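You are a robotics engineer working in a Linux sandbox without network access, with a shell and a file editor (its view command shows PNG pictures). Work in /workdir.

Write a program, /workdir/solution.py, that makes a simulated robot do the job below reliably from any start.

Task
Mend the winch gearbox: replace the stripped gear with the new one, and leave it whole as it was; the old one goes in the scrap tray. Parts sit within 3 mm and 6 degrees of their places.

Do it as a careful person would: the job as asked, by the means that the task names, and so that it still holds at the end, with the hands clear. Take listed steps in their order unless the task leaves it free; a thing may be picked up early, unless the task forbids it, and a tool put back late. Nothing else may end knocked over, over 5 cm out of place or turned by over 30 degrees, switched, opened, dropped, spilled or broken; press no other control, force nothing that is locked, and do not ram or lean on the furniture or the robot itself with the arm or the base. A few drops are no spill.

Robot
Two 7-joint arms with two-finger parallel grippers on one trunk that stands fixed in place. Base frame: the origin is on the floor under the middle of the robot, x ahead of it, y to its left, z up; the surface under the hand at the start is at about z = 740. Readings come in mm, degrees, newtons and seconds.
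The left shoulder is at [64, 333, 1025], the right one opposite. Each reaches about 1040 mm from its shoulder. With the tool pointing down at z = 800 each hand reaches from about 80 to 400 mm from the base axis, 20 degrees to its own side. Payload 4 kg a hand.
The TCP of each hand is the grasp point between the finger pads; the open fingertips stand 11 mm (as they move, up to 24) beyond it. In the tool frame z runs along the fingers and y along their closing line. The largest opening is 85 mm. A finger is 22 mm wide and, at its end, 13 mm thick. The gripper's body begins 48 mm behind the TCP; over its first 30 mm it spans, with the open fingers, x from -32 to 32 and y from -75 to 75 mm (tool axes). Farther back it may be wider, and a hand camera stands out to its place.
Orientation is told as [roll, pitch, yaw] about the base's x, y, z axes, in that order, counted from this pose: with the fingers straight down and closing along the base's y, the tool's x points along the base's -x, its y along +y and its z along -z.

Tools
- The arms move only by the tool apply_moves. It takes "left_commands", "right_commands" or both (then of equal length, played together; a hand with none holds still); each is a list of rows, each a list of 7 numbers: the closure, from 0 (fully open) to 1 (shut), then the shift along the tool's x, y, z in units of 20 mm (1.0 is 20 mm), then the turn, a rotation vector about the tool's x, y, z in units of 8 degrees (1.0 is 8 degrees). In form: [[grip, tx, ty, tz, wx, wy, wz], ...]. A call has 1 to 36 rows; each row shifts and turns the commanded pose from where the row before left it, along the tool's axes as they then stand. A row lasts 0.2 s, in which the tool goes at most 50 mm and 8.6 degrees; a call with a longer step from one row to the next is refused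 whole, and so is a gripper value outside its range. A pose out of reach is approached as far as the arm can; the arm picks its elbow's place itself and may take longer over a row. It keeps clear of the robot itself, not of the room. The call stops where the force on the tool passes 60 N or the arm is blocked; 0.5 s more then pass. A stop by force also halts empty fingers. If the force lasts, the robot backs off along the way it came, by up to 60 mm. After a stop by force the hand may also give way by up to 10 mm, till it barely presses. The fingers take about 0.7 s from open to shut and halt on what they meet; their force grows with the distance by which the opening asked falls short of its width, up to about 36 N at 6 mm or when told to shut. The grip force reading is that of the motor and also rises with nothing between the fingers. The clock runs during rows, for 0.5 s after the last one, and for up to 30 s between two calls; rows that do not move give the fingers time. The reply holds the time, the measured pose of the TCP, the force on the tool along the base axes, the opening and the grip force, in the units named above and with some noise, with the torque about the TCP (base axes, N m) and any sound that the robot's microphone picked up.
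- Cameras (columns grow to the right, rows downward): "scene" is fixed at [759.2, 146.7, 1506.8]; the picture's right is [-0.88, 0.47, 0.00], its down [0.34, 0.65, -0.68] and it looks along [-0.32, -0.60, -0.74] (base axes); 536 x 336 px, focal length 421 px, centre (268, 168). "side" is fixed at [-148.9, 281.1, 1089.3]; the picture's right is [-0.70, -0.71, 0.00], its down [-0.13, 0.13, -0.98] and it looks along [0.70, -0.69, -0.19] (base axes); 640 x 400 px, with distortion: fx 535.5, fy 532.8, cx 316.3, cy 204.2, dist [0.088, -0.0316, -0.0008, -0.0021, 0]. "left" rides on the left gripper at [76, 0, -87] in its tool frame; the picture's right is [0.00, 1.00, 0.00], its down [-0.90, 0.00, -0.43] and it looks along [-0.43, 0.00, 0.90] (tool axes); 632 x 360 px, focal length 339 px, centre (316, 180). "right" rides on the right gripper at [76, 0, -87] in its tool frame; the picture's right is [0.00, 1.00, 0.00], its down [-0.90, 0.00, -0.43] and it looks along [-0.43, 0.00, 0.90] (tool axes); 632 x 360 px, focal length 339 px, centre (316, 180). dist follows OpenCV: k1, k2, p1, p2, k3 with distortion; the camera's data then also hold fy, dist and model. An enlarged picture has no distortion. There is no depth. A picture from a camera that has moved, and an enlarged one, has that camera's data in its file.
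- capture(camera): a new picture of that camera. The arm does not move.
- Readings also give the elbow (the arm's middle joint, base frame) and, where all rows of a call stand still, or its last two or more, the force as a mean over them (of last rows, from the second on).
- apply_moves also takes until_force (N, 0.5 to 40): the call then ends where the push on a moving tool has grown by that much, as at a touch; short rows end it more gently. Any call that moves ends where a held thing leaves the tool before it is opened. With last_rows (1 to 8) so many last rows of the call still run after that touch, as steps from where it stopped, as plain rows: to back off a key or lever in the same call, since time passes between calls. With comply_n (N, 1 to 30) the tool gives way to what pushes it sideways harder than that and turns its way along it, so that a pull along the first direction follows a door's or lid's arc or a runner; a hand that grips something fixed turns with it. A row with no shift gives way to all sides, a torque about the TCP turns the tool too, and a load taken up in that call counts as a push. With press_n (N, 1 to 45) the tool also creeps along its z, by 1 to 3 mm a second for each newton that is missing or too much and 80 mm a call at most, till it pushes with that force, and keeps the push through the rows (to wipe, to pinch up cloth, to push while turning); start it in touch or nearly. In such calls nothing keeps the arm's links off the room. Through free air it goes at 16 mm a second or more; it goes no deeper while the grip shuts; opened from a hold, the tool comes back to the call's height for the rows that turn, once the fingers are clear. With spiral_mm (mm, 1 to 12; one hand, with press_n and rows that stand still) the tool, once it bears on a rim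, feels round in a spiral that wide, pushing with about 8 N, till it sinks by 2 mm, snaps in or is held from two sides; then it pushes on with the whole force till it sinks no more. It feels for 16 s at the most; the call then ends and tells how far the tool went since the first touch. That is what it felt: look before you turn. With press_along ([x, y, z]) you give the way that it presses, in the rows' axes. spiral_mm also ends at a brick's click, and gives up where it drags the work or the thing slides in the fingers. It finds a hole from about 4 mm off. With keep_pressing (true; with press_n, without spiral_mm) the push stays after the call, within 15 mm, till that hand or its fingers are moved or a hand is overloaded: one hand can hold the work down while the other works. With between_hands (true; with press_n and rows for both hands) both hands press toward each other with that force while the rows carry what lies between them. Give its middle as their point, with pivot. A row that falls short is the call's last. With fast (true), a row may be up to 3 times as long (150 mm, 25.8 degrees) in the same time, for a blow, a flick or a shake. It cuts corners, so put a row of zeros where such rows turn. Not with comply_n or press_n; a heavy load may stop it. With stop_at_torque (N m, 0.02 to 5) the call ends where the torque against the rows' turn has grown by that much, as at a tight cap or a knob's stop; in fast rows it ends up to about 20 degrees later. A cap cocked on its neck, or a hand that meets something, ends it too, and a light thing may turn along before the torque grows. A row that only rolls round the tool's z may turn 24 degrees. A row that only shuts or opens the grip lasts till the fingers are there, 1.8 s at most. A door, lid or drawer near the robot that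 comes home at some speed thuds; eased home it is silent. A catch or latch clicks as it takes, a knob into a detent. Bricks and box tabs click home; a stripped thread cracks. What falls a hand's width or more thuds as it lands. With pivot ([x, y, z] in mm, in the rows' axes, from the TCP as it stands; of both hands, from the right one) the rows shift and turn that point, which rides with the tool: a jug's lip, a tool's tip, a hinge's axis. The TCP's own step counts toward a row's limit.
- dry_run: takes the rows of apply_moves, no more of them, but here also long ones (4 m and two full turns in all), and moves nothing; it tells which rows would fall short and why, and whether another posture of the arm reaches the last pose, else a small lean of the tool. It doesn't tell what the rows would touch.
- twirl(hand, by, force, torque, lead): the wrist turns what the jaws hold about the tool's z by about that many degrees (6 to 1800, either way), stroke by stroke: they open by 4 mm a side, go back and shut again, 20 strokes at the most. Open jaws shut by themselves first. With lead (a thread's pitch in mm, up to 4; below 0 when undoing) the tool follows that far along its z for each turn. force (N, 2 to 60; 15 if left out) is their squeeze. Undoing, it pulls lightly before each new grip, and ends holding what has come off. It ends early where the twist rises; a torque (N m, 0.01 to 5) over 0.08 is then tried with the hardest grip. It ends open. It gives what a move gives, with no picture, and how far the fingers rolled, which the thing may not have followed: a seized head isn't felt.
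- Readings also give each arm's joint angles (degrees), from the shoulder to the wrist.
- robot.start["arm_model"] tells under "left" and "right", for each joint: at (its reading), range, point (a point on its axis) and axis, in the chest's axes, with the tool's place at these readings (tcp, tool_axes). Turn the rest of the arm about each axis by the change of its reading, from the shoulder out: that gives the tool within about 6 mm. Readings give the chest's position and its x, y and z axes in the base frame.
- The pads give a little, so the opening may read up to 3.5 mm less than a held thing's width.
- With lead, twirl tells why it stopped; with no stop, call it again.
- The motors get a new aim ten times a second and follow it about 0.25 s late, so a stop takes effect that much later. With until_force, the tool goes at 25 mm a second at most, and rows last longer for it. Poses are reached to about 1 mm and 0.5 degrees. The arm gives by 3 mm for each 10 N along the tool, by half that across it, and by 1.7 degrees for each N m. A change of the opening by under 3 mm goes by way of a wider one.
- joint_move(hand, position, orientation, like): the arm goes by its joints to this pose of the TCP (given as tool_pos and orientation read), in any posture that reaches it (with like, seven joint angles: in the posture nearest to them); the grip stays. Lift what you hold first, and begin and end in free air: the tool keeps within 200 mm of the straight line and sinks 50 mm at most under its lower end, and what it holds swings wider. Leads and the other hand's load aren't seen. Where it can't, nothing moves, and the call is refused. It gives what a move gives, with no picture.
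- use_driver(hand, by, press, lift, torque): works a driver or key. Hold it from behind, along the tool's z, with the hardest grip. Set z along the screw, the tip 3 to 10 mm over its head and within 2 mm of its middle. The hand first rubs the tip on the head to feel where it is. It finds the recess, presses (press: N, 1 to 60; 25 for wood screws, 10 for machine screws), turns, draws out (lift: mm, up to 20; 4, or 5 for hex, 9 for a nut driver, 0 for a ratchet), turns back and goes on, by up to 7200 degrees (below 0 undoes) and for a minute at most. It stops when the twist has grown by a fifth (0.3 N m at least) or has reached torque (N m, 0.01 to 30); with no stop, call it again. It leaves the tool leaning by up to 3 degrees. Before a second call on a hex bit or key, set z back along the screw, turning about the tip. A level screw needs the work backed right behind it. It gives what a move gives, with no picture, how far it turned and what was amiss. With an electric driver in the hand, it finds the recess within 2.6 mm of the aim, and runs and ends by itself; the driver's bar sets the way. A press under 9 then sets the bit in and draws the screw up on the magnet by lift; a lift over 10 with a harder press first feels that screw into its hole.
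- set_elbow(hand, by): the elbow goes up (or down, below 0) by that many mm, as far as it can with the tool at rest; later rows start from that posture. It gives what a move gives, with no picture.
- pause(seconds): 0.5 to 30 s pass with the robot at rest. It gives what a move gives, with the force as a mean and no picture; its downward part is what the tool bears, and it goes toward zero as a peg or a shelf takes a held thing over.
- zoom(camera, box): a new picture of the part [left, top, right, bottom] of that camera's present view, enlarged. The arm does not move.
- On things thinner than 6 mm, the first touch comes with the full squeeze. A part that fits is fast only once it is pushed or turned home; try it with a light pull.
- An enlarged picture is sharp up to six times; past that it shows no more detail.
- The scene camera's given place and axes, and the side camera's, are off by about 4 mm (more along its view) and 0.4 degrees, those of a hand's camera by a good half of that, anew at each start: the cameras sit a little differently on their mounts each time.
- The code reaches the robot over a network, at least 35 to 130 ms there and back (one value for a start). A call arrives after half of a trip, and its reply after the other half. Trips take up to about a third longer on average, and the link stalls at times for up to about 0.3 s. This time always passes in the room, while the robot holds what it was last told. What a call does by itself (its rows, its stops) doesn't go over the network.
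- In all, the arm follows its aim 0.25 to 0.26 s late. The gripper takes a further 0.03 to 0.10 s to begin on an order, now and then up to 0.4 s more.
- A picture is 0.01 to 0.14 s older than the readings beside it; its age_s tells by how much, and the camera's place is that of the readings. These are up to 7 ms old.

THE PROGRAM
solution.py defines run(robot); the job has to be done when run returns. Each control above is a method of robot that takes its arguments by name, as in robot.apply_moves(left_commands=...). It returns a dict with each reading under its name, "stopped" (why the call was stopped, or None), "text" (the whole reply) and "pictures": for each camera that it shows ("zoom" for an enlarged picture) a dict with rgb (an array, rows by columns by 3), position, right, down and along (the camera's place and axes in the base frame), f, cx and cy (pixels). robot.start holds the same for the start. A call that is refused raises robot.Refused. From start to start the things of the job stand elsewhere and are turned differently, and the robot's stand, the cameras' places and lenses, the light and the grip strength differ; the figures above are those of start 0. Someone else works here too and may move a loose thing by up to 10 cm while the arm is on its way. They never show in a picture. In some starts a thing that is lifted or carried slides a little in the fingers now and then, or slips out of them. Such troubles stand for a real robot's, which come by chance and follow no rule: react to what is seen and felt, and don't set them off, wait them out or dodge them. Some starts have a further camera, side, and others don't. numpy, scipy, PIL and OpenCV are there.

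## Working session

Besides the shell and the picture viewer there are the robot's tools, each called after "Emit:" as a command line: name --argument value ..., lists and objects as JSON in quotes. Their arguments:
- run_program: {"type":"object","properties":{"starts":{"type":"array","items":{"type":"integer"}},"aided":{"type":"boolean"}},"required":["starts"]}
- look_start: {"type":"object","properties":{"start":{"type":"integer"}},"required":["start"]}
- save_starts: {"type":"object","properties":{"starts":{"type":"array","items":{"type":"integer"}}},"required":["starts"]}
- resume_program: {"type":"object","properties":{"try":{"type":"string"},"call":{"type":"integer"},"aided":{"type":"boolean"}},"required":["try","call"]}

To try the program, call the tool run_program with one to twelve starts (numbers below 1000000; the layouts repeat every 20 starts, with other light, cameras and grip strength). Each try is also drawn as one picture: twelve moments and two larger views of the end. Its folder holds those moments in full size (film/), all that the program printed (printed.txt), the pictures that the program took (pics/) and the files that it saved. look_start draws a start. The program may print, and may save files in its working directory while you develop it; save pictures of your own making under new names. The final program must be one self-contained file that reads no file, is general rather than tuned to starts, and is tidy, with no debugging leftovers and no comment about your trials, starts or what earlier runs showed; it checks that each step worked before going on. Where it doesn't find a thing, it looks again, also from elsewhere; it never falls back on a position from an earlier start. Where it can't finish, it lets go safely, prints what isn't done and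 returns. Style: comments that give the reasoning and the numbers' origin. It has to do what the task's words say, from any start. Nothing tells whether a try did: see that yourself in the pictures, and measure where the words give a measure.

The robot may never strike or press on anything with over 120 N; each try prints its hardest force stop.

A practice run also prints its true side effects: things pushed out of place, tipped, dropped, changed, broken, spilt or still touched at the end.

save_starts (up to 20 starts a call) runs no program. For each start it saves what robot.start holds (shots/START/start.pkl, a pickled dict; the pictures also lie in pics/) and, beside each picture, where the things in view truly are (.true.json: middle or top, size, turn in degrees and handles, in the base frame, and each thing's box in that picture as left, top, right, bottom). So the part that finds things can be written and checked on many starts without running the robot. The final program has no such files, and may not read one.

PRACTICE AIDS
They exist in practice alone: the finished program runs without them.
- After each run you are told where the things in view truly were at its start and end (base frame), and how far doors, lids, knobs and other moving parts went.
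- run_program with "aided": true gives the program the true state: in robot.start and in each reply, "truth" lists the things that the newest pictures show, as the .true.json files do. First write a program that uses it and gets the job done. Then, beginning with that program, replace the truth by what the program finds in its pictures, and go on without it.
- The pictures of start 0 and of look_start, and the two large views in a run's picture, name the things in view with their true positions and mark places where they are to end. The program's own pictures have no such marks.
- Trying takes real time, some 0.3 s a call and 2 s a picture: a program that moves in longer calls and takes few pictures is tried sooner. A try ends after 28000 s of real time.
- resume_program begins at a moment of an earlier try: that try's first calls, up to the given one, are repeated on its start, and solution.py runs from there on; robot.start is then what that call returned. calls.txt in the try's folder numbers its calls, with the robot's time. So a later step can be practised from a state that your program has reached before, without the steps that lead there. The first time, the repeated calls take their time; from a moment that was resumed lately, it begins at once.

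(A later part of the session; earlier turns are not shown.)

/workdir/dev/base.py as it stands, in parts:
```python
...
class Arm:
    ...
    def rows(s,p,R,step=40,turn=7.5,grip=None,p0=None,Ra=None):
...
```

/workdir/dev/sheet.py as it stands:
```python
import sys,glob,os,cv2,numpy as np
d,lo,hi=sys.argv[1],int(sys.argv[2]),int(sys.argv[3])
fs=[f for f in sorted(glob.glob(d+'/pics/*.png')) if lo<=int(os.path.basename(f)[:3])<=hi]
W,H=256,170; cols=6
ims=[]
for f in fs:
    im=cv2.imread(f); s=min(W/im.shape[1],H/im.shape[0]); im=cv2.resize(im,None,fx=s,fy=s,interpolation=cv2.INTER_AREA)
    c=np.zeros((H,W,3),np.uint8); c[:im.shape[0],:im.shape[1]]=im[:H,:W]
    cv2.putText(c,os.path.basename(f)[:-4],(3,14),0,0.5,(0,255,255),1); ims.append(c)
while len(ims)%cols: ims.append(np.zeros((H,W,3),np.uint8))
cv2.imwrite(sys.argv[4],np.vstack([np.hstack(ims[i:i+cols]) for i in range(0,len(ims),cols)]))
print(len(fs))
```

View /tmp/s1001.png

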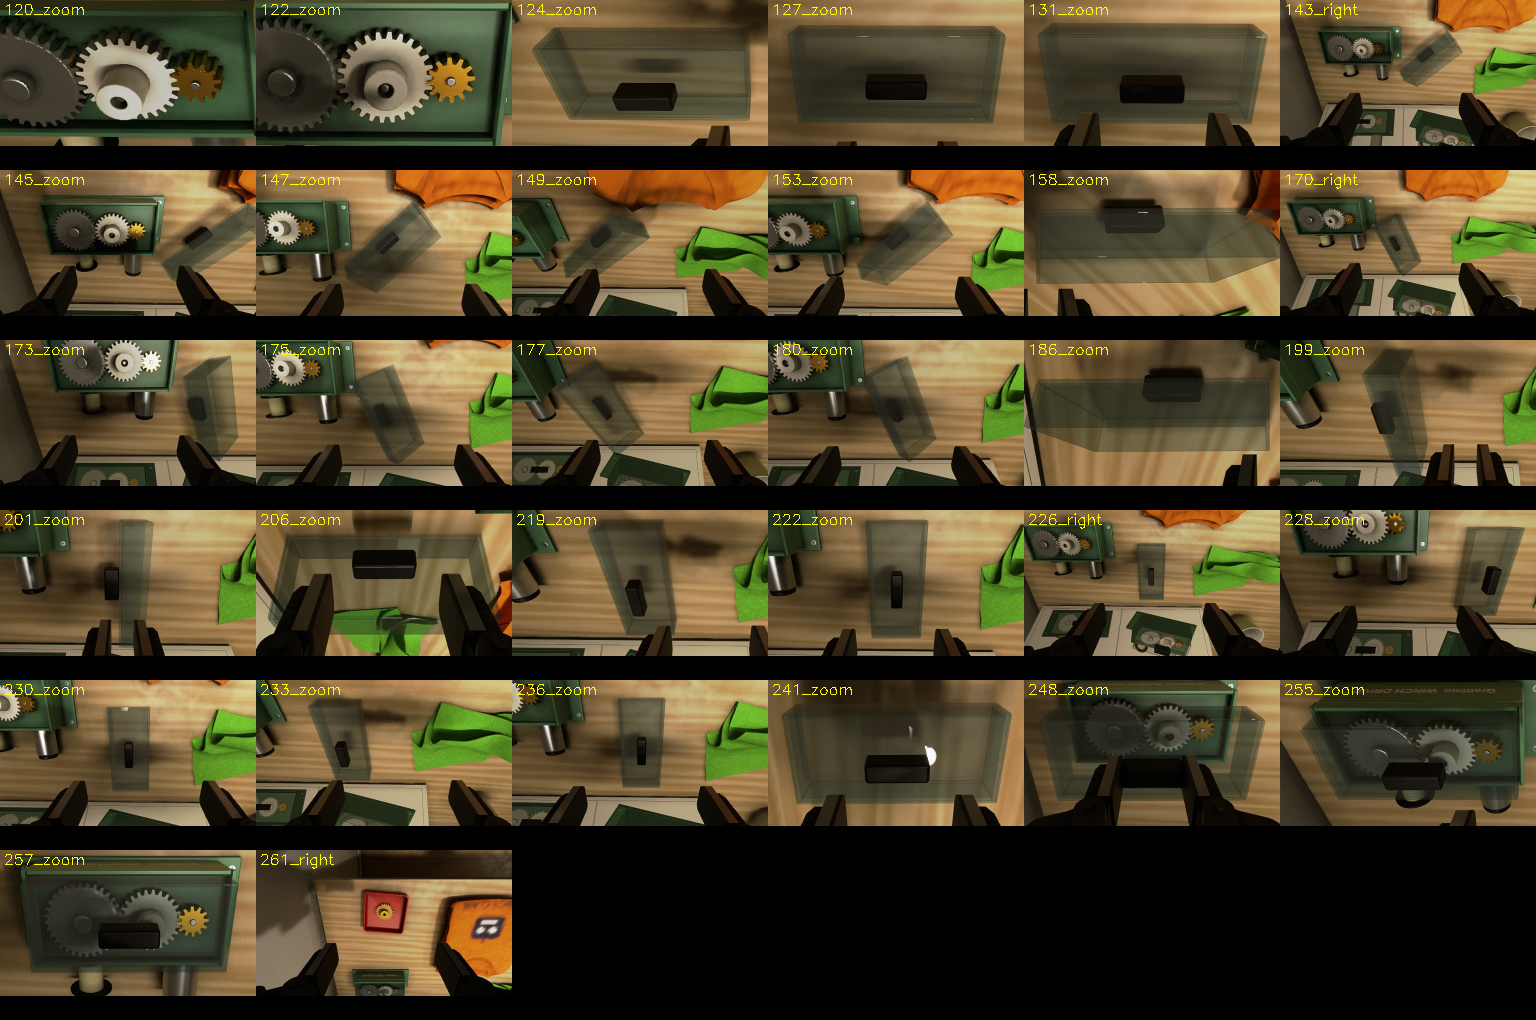

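View /tmp/s1009.png

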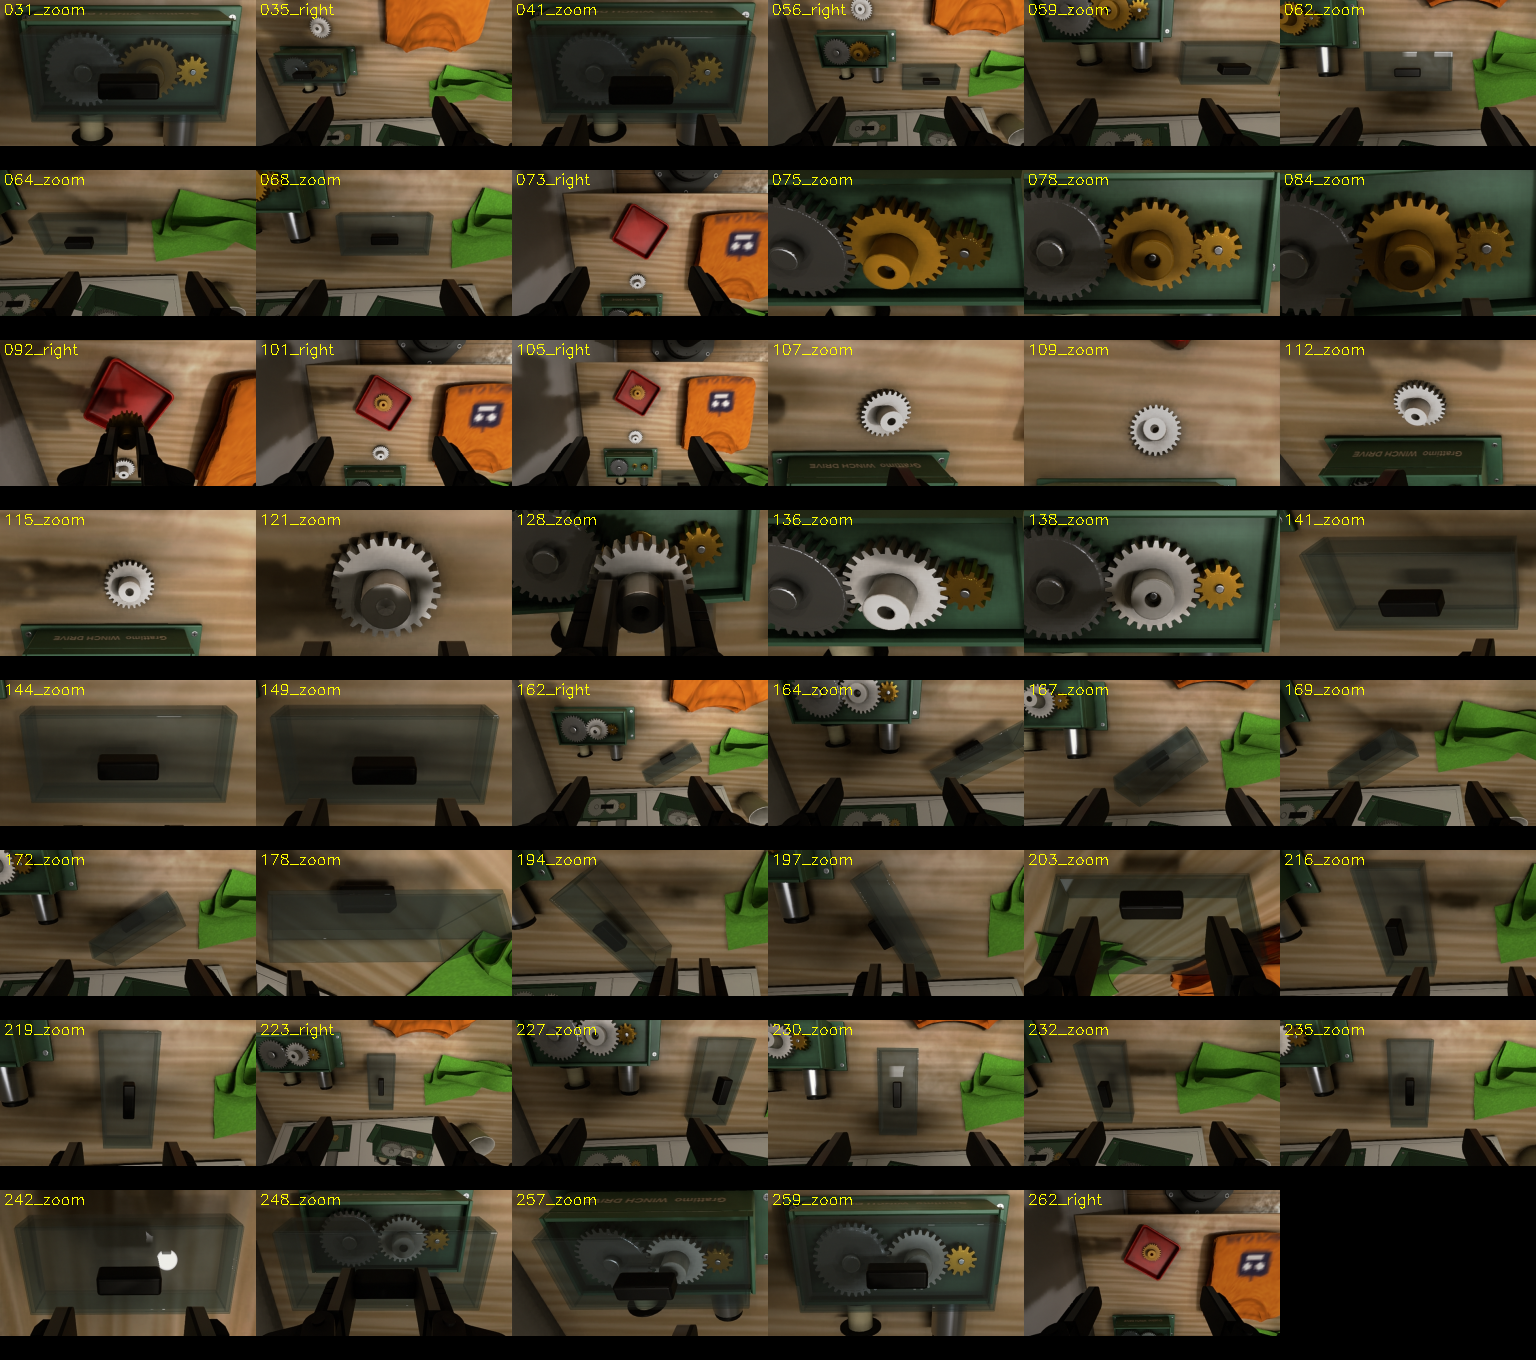

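Emit:
run_program --starts '[1012,1013,1014,1015,1016,1017,1018,1019,2046,3147,4251,5372]'

```text
start 1012: the program ran to its end; ended at 219 s after 126 calls; force stops 0; side effects: none; picture: runs/033_start1012/film.png
truly, at the start (base frame, mm): new gear middle [734.0, -514.0, 751.0], turned -86.0 degrees; gearbox cover middle [638.0, -442.0, 800.0], turned -90.0 degrees; stripped gear middle [638.0, -428.0, 790.0], turned -90.0 degrees; scrap tray top [498.0, -434.0, 744.0], turned -30.0 degrees; scrap tray middle [498.0, -434.0, 751.0], turned -30.0 degrees; folded orange t-shirt middle [505.0, -202.0, 771.0], turned -89.0 degrees; folded orange t-shirt middle [508.0, -198.0, 750.0], turned -91.0 degrees
truly, at the end (base frame, mm): new gear middle [638.0, -428.0, 790.0], turned -76.0 degrees; gearbox cover middle [638.0, -442.0, 800.0], turned -90.0 degrees; stripped gear middle [497.0, -434.0, 755.0], turned -86.0 degrees; scrap tray top [498.0, -434.0, 744.0], turned -30.0 degrees; scrap tray middle [498.0, -434.0, 751.0], turned -30.0 degrees; folded orange t-shirt middle [505.0, -202.0, 771.0], turned -89.0 degrees; folded orange t-shirt middle [508.0, -198.0, 750.0], turned -91.0 degrees
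The gearbox is mended.

start 1013: the program ran to its end; ended at 242 s after 131 calls; force stops 0; side effects: none; picture: runs/033_start1013/film.png
truly, at the start (base frame, mm): new gear middle [570.0, -308.0, 751.0], turned 178.0 degrees; gearbox cover middle [688.0, -392.0, 800.0], turned -90.0 degrees; stripped gear middle [688.0, -378.0, 790.0], turned -90.0 degrees; scrap tray top [547.0, -435.0, 744.0], turned -68.0 degrees; folded orange t-shirt middle [555.0, -152.0, 771.0], turned -89.0 degrees; folded orange t-shirt middle [558.0, -148.0, 750.0], turned -91.0 degrees; scrap tray middle [547.0, -435.0, 751.0], turned -68.0 degrees; microfiber cloth middle [744.0, -4.0, 759.0]
truly, at the end (base frame, mm): new gear middle [688.0, -378.0, 790.0], turned 173.0 degrees; gearbox cover middle [688.0, -393.0, 800.0], turned -90.0 degrees; stripped gear middle [548.0, -436.0, 755.0], turned -86.0 degrees; scrap tray top [547.0, -435.0, 744.0], turned -68.0 degrees; scrap tray middle [547.0, -435.0, 751.0], turned -68.0 degrees; folded orange t-shirt middle [555.0, -152.0, 771.0], turned -89.0 degrees; folded orange t-shirt middle [558.0, -148.0, 750.0], turned -91.0 degrees
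The gearbox is mended.

start 1014: the program ran to its end; ended at 223 s after 128 calls; force stops 0; side effects: none; picture: runs/033_start1014/film.png
truly, at the start (base frame, mm): new gear middle [473.0, -536.0, 751.0], turned 170.0 degrees; gearbox cover middle [538.0, -442.0, 800.0], turned -90.0 degrees; stripped gear middle [538.0, -428.0, 790.0], turned -90.0 degrees; scrap tray top [394.0, -402.0, 744.0], turned -112.0 degrees; scrap tray middle [394.0, -402.0, 751.0], turned -112.0 degrees; folded orange t-shirt middle [405.0, -202.0, 771.0], turned -89.0 degrees; folded orange t-shirt middle [408.0, -198.0, 750.0], turned -91.0 degrees; microfiber cloth middle [594.0, -54.0, 759.0]
truly, at the end (base frame, mm): new gear middle [538.0, -429.0, 790.0], turned 131.0 degrees; gearbox cover middle [538.0, -442.0, 800.0], turned -90.0 degrees; stripped gear middle [393.0, -403.0, 755.0], turned -86.0 degrees; scrap tray top [394.0, -402.0, 744.0], turned -112.0 degrees; scrap tray middle [394.0, -402.0, 751.0], turned -112.0 degrees; folded orange t-shirt middle [405.0, -202.0, 771.0], turned -89.0 degrees; folded orange t-shirt middle [408.0, -198.0, 750.0], turned -91.0 degrees; gearbox leaflet middle [795.0, -338.0, 873.0], turned -87.0 degrees
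The gearbox is mended.

start 1015: the program ran to its end; ended at 225 s after 137 calls; force stops 0; side effects: none; picture: runs/033_start1015/film.png
truly, at the start (base frame, mm): new gear middle [379.0, -260.0, 751.0], turned -176.0 degrees; gearbox cover middle [538.0, -342.0, 800.0], turned -90.0 degrees; stripped gear middle [538.0, -328.0, 790.0], turned -90.0 degrees; scrap tray top [364.0, -393.0, 744.0], turned -77.0 degrees; folded orange t-shirt middle [405.0, -102.0, 771.0], turned -89.0 degrees; folded orange t-shirt middle [408.0, -98.0, 750.0], turned -91.0 degrees; scrap tray middle [364.0, -393.0, 751.0], turned -77.0 degrees; microfiber cloth middle [594.0, 46.0, 759.0]
truly, at the end (base frame, mm): new gear middle [538.0, -329.0, 790.0], turned -173.0 degrees; gearbox cover middle [538.0, -342.0, 800.0], turned -90.0 degrees; stripped gear middle [362.0, -395.0, 755.0], turned -86.0 degrees; scrap tray top [364.0, -393.0, 744.0], turned -77.0 degrees; scrap tray middle [364.0, -393.0, 751.0], turned -77.0 degrees; folded orange t-shirt middle [405.0, -102.0, 771.0], turned -89.0 degrees; folded orange t-shirt middle [408.0, -98.0, 750.0], turned -91.0 degrees; microfiber cloth middle [594.0, 46.0, 759.0]
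The gearbox is mended.

start 1016: the program ran to its end; ended at 268 s after 154 calls; force stops 0; side effects: none; picture: runs/033_start1016/film.png
truly, at the start (base frame, mm): new gear middle [273.0, -317.0, 751.0], turned -100.0 degrees; gearbox cover middle [488.0, -392.0, 800.0], turned -90.0 degrees; stripped gear middle [488.0, -378.0, 790.0], turned -90.0 degrees; scrap tray top [346.0, -428.0, 744.0], turned 106.0 degrees; folded orange t-shirt middle [355.0, -152.0, 771.0], turned -89.0 degrees; folded orange t-shirt middle [358.0, -148.0, 750.0], turned -91.0 degrees; microfiber cloth middle [544.0, -4.0, 759.0]; scrap tray middle [346.0, -428.0, 751.0], turned 106.0 degrees; scrap cup middle [708.0, 12.0, 770.0], turned -100.0 degrees
truly, at the end (base frame, mm): new gear middle [488.0, -378.0, 790.0], turned -104.0 degrees; gearbox cover middle [488.0, -392.0, 800.0], turned -90.0 degrees; stripped gear middle [343.0, -430.0, 755.0], turned -86.0 degrees; scrap tray top [346.0, -428.0, 744.0], turned 106.0 degrees; scrap tray middle [346.0, -428.0, 751.0], turned 106.0 degrees; folded orange t-shirt middle [355.0, -152.0, 771.0], turned -89.0 degrees; folded orange t-shirt middle [358.0, -148.0, 750.0], turned -91.0 degrees; microfiber cloth middle [544.0, -4.0, 759.0]
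The gearbox is mended.

start 1017: the program ran to its end; ended at 223 s after 129 calls; force stops 0; side effects: none; picture: runs/033_start1017/film.png
truly, at the start (base frame, mm): new gear middle [255.0, -486.0, 751.0], turned -115.0 degrees; gearbox cover middle [488.0, -442.0, 800.0], turned -90.0 degrees; stripped gear middle [488.0, -428.0, 790.0], turned -90.0 degrees; scrap tray top [380.0, -409.0, 744.0], turned -52.0 degrees; folded orange t-shirt middle [355.0, -202.0, 771.0], turned -89.0 degrees; folded orange t-shirt middle [358.0, -198.0, 750.0], turned -91.0 degrees; microfiber cloth middle [544.0, -54.0, 759.0]; scrap tray middle [380.0, -409.0, 751.0], turned -52.0 degrees; scrap cup middle [708.0, -38.0, 770.0], turned -100.0 degrees
truly, at the end (base frame, mm): new gear middle [489.0, -428.0, 790.0], turned -118.0 degrees; gearbox cover middle [488.0, -442.0, 800.0], turned -90.0 degrees; stripped gear middle [379.0, -410.0, 755.0], turned -86.0 degrees; scrap tray top [380.0, -409.0, 744.0], turned -52.0 degrees; scrap tray middle [380.0, -409.0, 751.0], turned -52.0 degrees; folded orange t-shirt middle [355.0, -202.0, 771.0], turned -89.0 degrees; folded orange t-shirt middle [358.0, -198.0, 750.0], turned -91.0 degrees; microfiber cloth middle [544.0, -54.0, 759.0]; gearbox leaflet middle [767.0, -345.0, 873.0], turned -94.0 degrees
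The gearbox is mended.

start 1018: the program ran to its end; ended at 211 s after 129 calls; force stops 0; side effects: none; picture: runs/033_start1018/film.png
truly, at the start (base frame, mm): new gear middle [369.0, -356.0, 751.0], turned -17.0 degrees; gearbox cover middle [538.0, -392.0, 800.0], turned -90.0 degrees; stripped gear middle [538.0, -378.0, 790.0], turned -90.0 degrees; scrap tray top [420.0, -462.0, 744.0], turned -2.0 degrees; microfiber cloth middle [594.0, -4.0, 759.0]; scrap tray middle [420.0, -462.0, 751.0], turned -2.0 degrees; folded orange t-shirt middle [405.0, -152.0, 771.0], turned -89.0 degrees; folded orange t-shirt middle [408.0, -148.0, 750.0], turned -91.0 degrees; scrap cup middle [758.0, 12.0, 770.0], turned -100.0 degrees
truly, at the end (base frame, mm): new gear middle [538.0, -378.0, 790.0], turned -21.0 degrees; gearbox cover middle [538.0, -393.0, 800.0], turned -90.0 degrees; stripped gear middle [419.0, -463.0, 755.0], turned -94.0 degrees; scrap tray top [420.0, -462.0, 744.0], turned -2.0 degrees; scrap tray middle [420.0, -462.0, 751.0], turned -2.0 degrees; folded orange t-shirt middle [405.0, -152.0, 771.0], turned -89.0 degrees; folded orange t-shirt middle [408.0, -148.0, 750.0], turned -91.0 degrees; microfiber cloth middle [594.0, -4.0, 759.0]
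The gearbox is mended.

start 1019: the program ran to its end; ended at 209 s after 125 calls; force stops 0; side effects: none; picture: runs/033_start1019/film.png
truly, at the start (base frame, mm): new gear middle [374.0, -391.0, 751.0], turned 93.0 degrees; gearbox cover middle [638.0, -442.0, 800.0], turned -90.0 degrees; stripped gear middle [638.0, -428.0, 790.0], turned -90.0 degrees; scrap tray top [483.0, -441.0, 744.0], turned -40.0 degrees; scrap tray middle [483.0, -441.0, 751.0], turned -40.0 degrees; folded orange t-shirt middle [505.0, -202.0, 771.0], turned -89.0 degrees; folded orange t-shirt middle [508.0, -198.0, 750.0], turned -91.0 degrees; microfiber cloth middle [694.0, -54.0, 759.0]
truly, at the end (base frame, mm): new gear middle [638.0, -428.0, 790.0], turned 90.0 degrees; gearbox cover middle [638.0, -443.0, 800.0], turned -90.0 degrees; stripped gear middle [481.0, -441.0, 755.0], turned -86.0 degrees; scrap tray top [483.0, -441.0, 744.0], turned -40.0 degrees; scrap tray middle [483.0, -441.0, 751.0], turned -40.0 degrees; folded orange t-shirt middle [505.0, -202.0, 771.0], turned -89.0 degrees; folded orange t-shirt middle [508.0, -198.0, 750.0], turned -91.0 degrees
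The gearbox is mended.

start 2046: the program ran to its end; ended at 218 s after 130 calls; force stops 0; side effects: none; picture: runs/033_start2046/film.png
truly, at the start (base frame, mm): new gear middle [450.0, -473.0, 751.0], turned -123.0 degrees; gearbox cover middle [538.0, -392.0, 800.0], turned -90.0 degrees; stripped gear middle [538.0, -378.0, 790.0], turned -90.0 degrees; scrap tray top [321.0, -421.0, 744.0], turned 144.0 degrees; folded orange t-shirt middle [405.0, -152.0, 771.0], turned -89.0 degrees; folded orange t-shirt middle [408.0, -148.0, 750.0], turned -91.0 degrees; scrap tray middle [321.0, -421.0, 751.0], turned 144.0 degrees; microfiber cloth middle [594.0, -4.0, 759.0]
truly, at the end (base frame, mm): new gear middle [538.0, -378.0, 790.0], turned -160.0 degrees; gearbox cover middle [538.0, -392.0, 800.0], turned -90.0 degrees; stripped gear middle [320.0, -421.0, 755.0], turned -86.0 degrees; scrap tray top [321.0, -421.0, 744.0], turned 144.0 degrees; scrap tray middle [321.0, -421.0, 751.0], turned 144.0 degrees; folded orange t-shirt middle [405.0, -152.0, 771.0], turned -89.0 degrees; folded orange t-shirt middle [408.0, -148.0, 750.0], turned -91.0 degrees
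The gearbox is mended.

start 3147: the program ran to its end; ended at 322 s after 179 calls; force stops 0; side effects: none; picture: runs/033_start3147/film.png
truly, at the start (base frame, mm): new gear middle [392.0, -487.0, 751.0], turned 153.0 degrees; gearbox cover middle [538.0, -392.0, 800.0], turned -90.0 degrees; stripped gear middle [538.0, -378.0, 790.0], turned -90.0 degrees; scrap tray top [386.0, -374.0, 744.0], turned 157.0 degrees; scrap tray middle [386.0, -374.0, 751.0], turned 157.0 degrees; microfiber cloth middle [594.0, -4.0, 759.0]; folded orange t-shirt middle [405.0, -152.0, 771.0], turned -89.0 degrees; folded orange t-shirt middle [408.0, -148.0, 750.0], turned -91.0 degrees; scrap cup middle [758.0, 12.0, 770.0], turned -100.0 degrees; gearbox leaflet middle [809.0, -263.0, 873.0], turned -88.0 degrees
truly, at the end (base frame, mm): new gear middle [538.0, -378.0, 790.0], turned -62.0 degrees; gearbox cover middle [538.0, -393.0, 800.0], turned -90.0 degrees; stripped gear middle [385.0, -376.0, 755.0], turned -86.0 degrees; scrap tray top [386.0, -374.0, 744.0], turned 157.0 degrees; scrap tray middle [386.0, -374.0, 751.0], turned 157.0 degrees; folded orange t-shirt middle [405.0, -152.0, 771.0], turned -89.0 degrees; folded orange t-shirt middle [408.0, -148.0, 750.0], turned -91.0 degrees; microfiber cloth middle [594.0, -4.0, 759.0]; scrap cup middle [758.0, 12.0, 770.0], turned -100.0 degrees
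The gearbox is mended.

start 4251: the program ran to its end; ended at 208 s after 124 calls; force stops 0; side effects: none; picture: runs/033_start4251/film.png
truly, at the start (base frame, mm): new gear middle [516.0, -556.0, 751.0], turned -22.0 degrees; gearbox cover middle [588.0, -492.0, 800.0], turned -90.0 degrees; stripped gear middle [588.0, -478.0, 790.0], turned -90.0 degrees; scrap tray top [403.0, -466.0, 744.0], turned -34.0 degrees; scrap tray middle [403.0, -466.0, 751.0], turned -34.0 degrees; folded orange t-shirt middle [455.0, -252.0, 771.0], turned -89.0 degrees; folded orange t-shirt middle [458.0, -248.0, 750.0], turned -91.0 degrees; microfiber cloth middle [644.0, -104.0, 759.0]
truly, at the end (base frame, mm): new gear middle [588.0, -479.0, 790.0], turned -21.0 degrees; gearbox cover middle [588.0, -492.0, 800.0], turned -90.0 degrees; stripped gear middle [399.0, -466.0, 755.0], turned -86.0 degrees; scrap tray top [403.0, -466.0, 744.0], turned -34.0 degrees; scrap tray middle [403.0, -466.0, 751.0], turned -34.0 degrees; folded orange t-shirt middle [455.0, -252.0, 771.0], turned -89.0 degrees; folded orange t-shirt middle [458.0, -248.0, 750.0], turned -91.0 degrees
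The gearbox is mended.

start 5372: the program ran to its end; ended at 268 s after 138 calls; force stops 0; side effects: none; picture: runs/033_start5372/film.png
truly, at the start (base frame, mm): new gear middle [734.0, -514.0, 751.0], turned -86.0 degrees; gearbox cover middle [638.0, -442.0, 800.0], turned -90.0 degrees; stripped gear middle [638.0, -428.0, 790.0], turned -90.0 degrees; scrap tray top [498.0, -434.0, 744.0], turned -30.0 degrees; folded orange t-shirt middle [505.0, -202.0, 771.0], turned -89.0 degrees; folded orange t-shirt middle [508.0, -198.0, 750.0], turned -91.0 degrees; microfiber cloth middle [694.0, -54.0, 759.0]; scrap tray middle [498.0, -434.0, 751.0], turned -30.0 degrees; scrap cup middle [858.0, -38.0, 770.0], turned -100.0 degrees
truly, at the end (base frame, mm): new gear middle [638.0, -428.0, 790.0], turned -62.0 degrees; gearbox cover middle [638.0, -442.0, 800.0], turned -90.0 degrees; stripped gear middle [497.0, -435.0, 755.0], turned -86.0 degrees; scrap tray top [498.0, -434.0, 744.0], turned -30.0 degrees; scrap tray middle [498.0, -434.0, 751.0], turned -30.0 degrees; folded orange t-shirt middle [505.0, -202.0, 771.0], turned -89.0 degrees; folded orange t-shirt middle [508.0, -198.0, 750.0], turned -91.0 degrees; microfiber cloth middle [694.0, -54.0, 759.0]
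The gearbox is mended.
```

```bash
cd /workdir && cat > dev/sheet2.py <<'E'
import sys,glob,os,cv2,numpy as np
# wide pictures only, one row per try
W,H=190,108; rows=[]
for d in sys.argv[2:]:
    fs=[f for f in sorted(glob.glob(d+'/pics/*_right.png'))][3:]
    ims=[]
    for f in fs[:12]:
        c=cv2.resize(cv2.imread(f),(W,H),interpolation=cv2.INTER_AREA)
        cv2.putText(c,d.split('start')[-1]+' '+os.path.basename(f)[:3],(3,12),0,0.42,(0,255,255),1); ims.append(c)
    while len(ims)<10: ims.append(np.zeros((H,W,3),np.uint8))
    rows.append(np.hstack(ims[:10]))
    print(d,len(fs))
cv2.imwrite(sys.argv[1],np.vstack(rows))
E
python dev/sheet.py runs/033_start3147 28 999 /tmp/s3147.png
python dev/sheet2.py /tmp/w.png runs/032_start1003 runs/032_start1005 runs/032_start1008 runs/033_start1016 runs/033_start5372 runs/032_start1007 runs/032_start1010 runs/033_start1015 runs/033_start1013 runs/032_start1006
for d in runs/032_* runs/033_*; do echo $d dry $(grep -c dry_run $d/calls.txt) cap $(grep -c capture $d/calls.txt) zoom $(grep -c zoom $d/calls.txt) elbow $(grep -c set_elbow $d/calls.txt); done
```

```text
36
runs/032_start1003 6
runs/032_start1005 7
runs/032_start1008 7
runs/033_start1016 7
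runs/033_start5372 6
runs/032_start1007 6
runs/032_start1010 6
runs/033_start1015 6
runs/033_start1013 6
runs/032_start1006 6
runs/032_start1000 dry 6 cap 8 zoom 28 elbow 3
runs/032_start1001 dry 13 cap 11 zoom 48 elbow 7
runs/032_start1002 dry 6 cap 8 zoom 28 elbow 1
runs/032_start1003 dry 6 cap 8 zoom 28 elbow 23
runs/032_start1004 dry 6 cap 8 zoom 28 elbow 1
runs/032_start1005 dry 7 cap 9 zoom 35 elbow 2
runs/032_start1006 dry 6 cap 8 zoom 28 elbow 7
runs/032_start1007 dry 6 cap 8 zoom 28 elbow 7
runs/032_start1008 dry 7 cap 9 zoom 35 elbow 5
runs/032_start1009 dry 13 cap 11 zoom 45 elbow 23
runs/032_start1010 dry 6 cap 8 zoom 28 elbow 11
runs/032_start1011 dry 6 cap 8 zoom 28 elbow 2
runs/033_start1012 dry 6 cap 8 zoom 28 elbow 3
runs/033_start1013 dry 6 cap 8 zoom 28 elbow 6
runs/033_start1014 dry 6 cap 8 zoom 28 elbow 4
runs/033_start1015 dry 6 cap 8 zoom 28 elbow 14
runs/033_start1016 dry 7 cap 9 zoom 35 elbow 10
runs/033_start1017 dry 6 cap 8 zoom 28 elbow 5
runs/033_start1018 dry 6 cap 8 zoom 28 elbow 6
runs/033_start1019 dry 6 cap 8 zoom 28 elbow 2
runs/033_start2046 dry 6 cap 8 zoom 28 elbow 7
runs/033_start3147 dry 9 cap 9 zoom 36 elbow 12
runs/033_start4251 dry 6 cap 8 zoom 28 elbow 1
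runs/033_start5372 dry 6 cap 8 zoom 32 elbow 5
```

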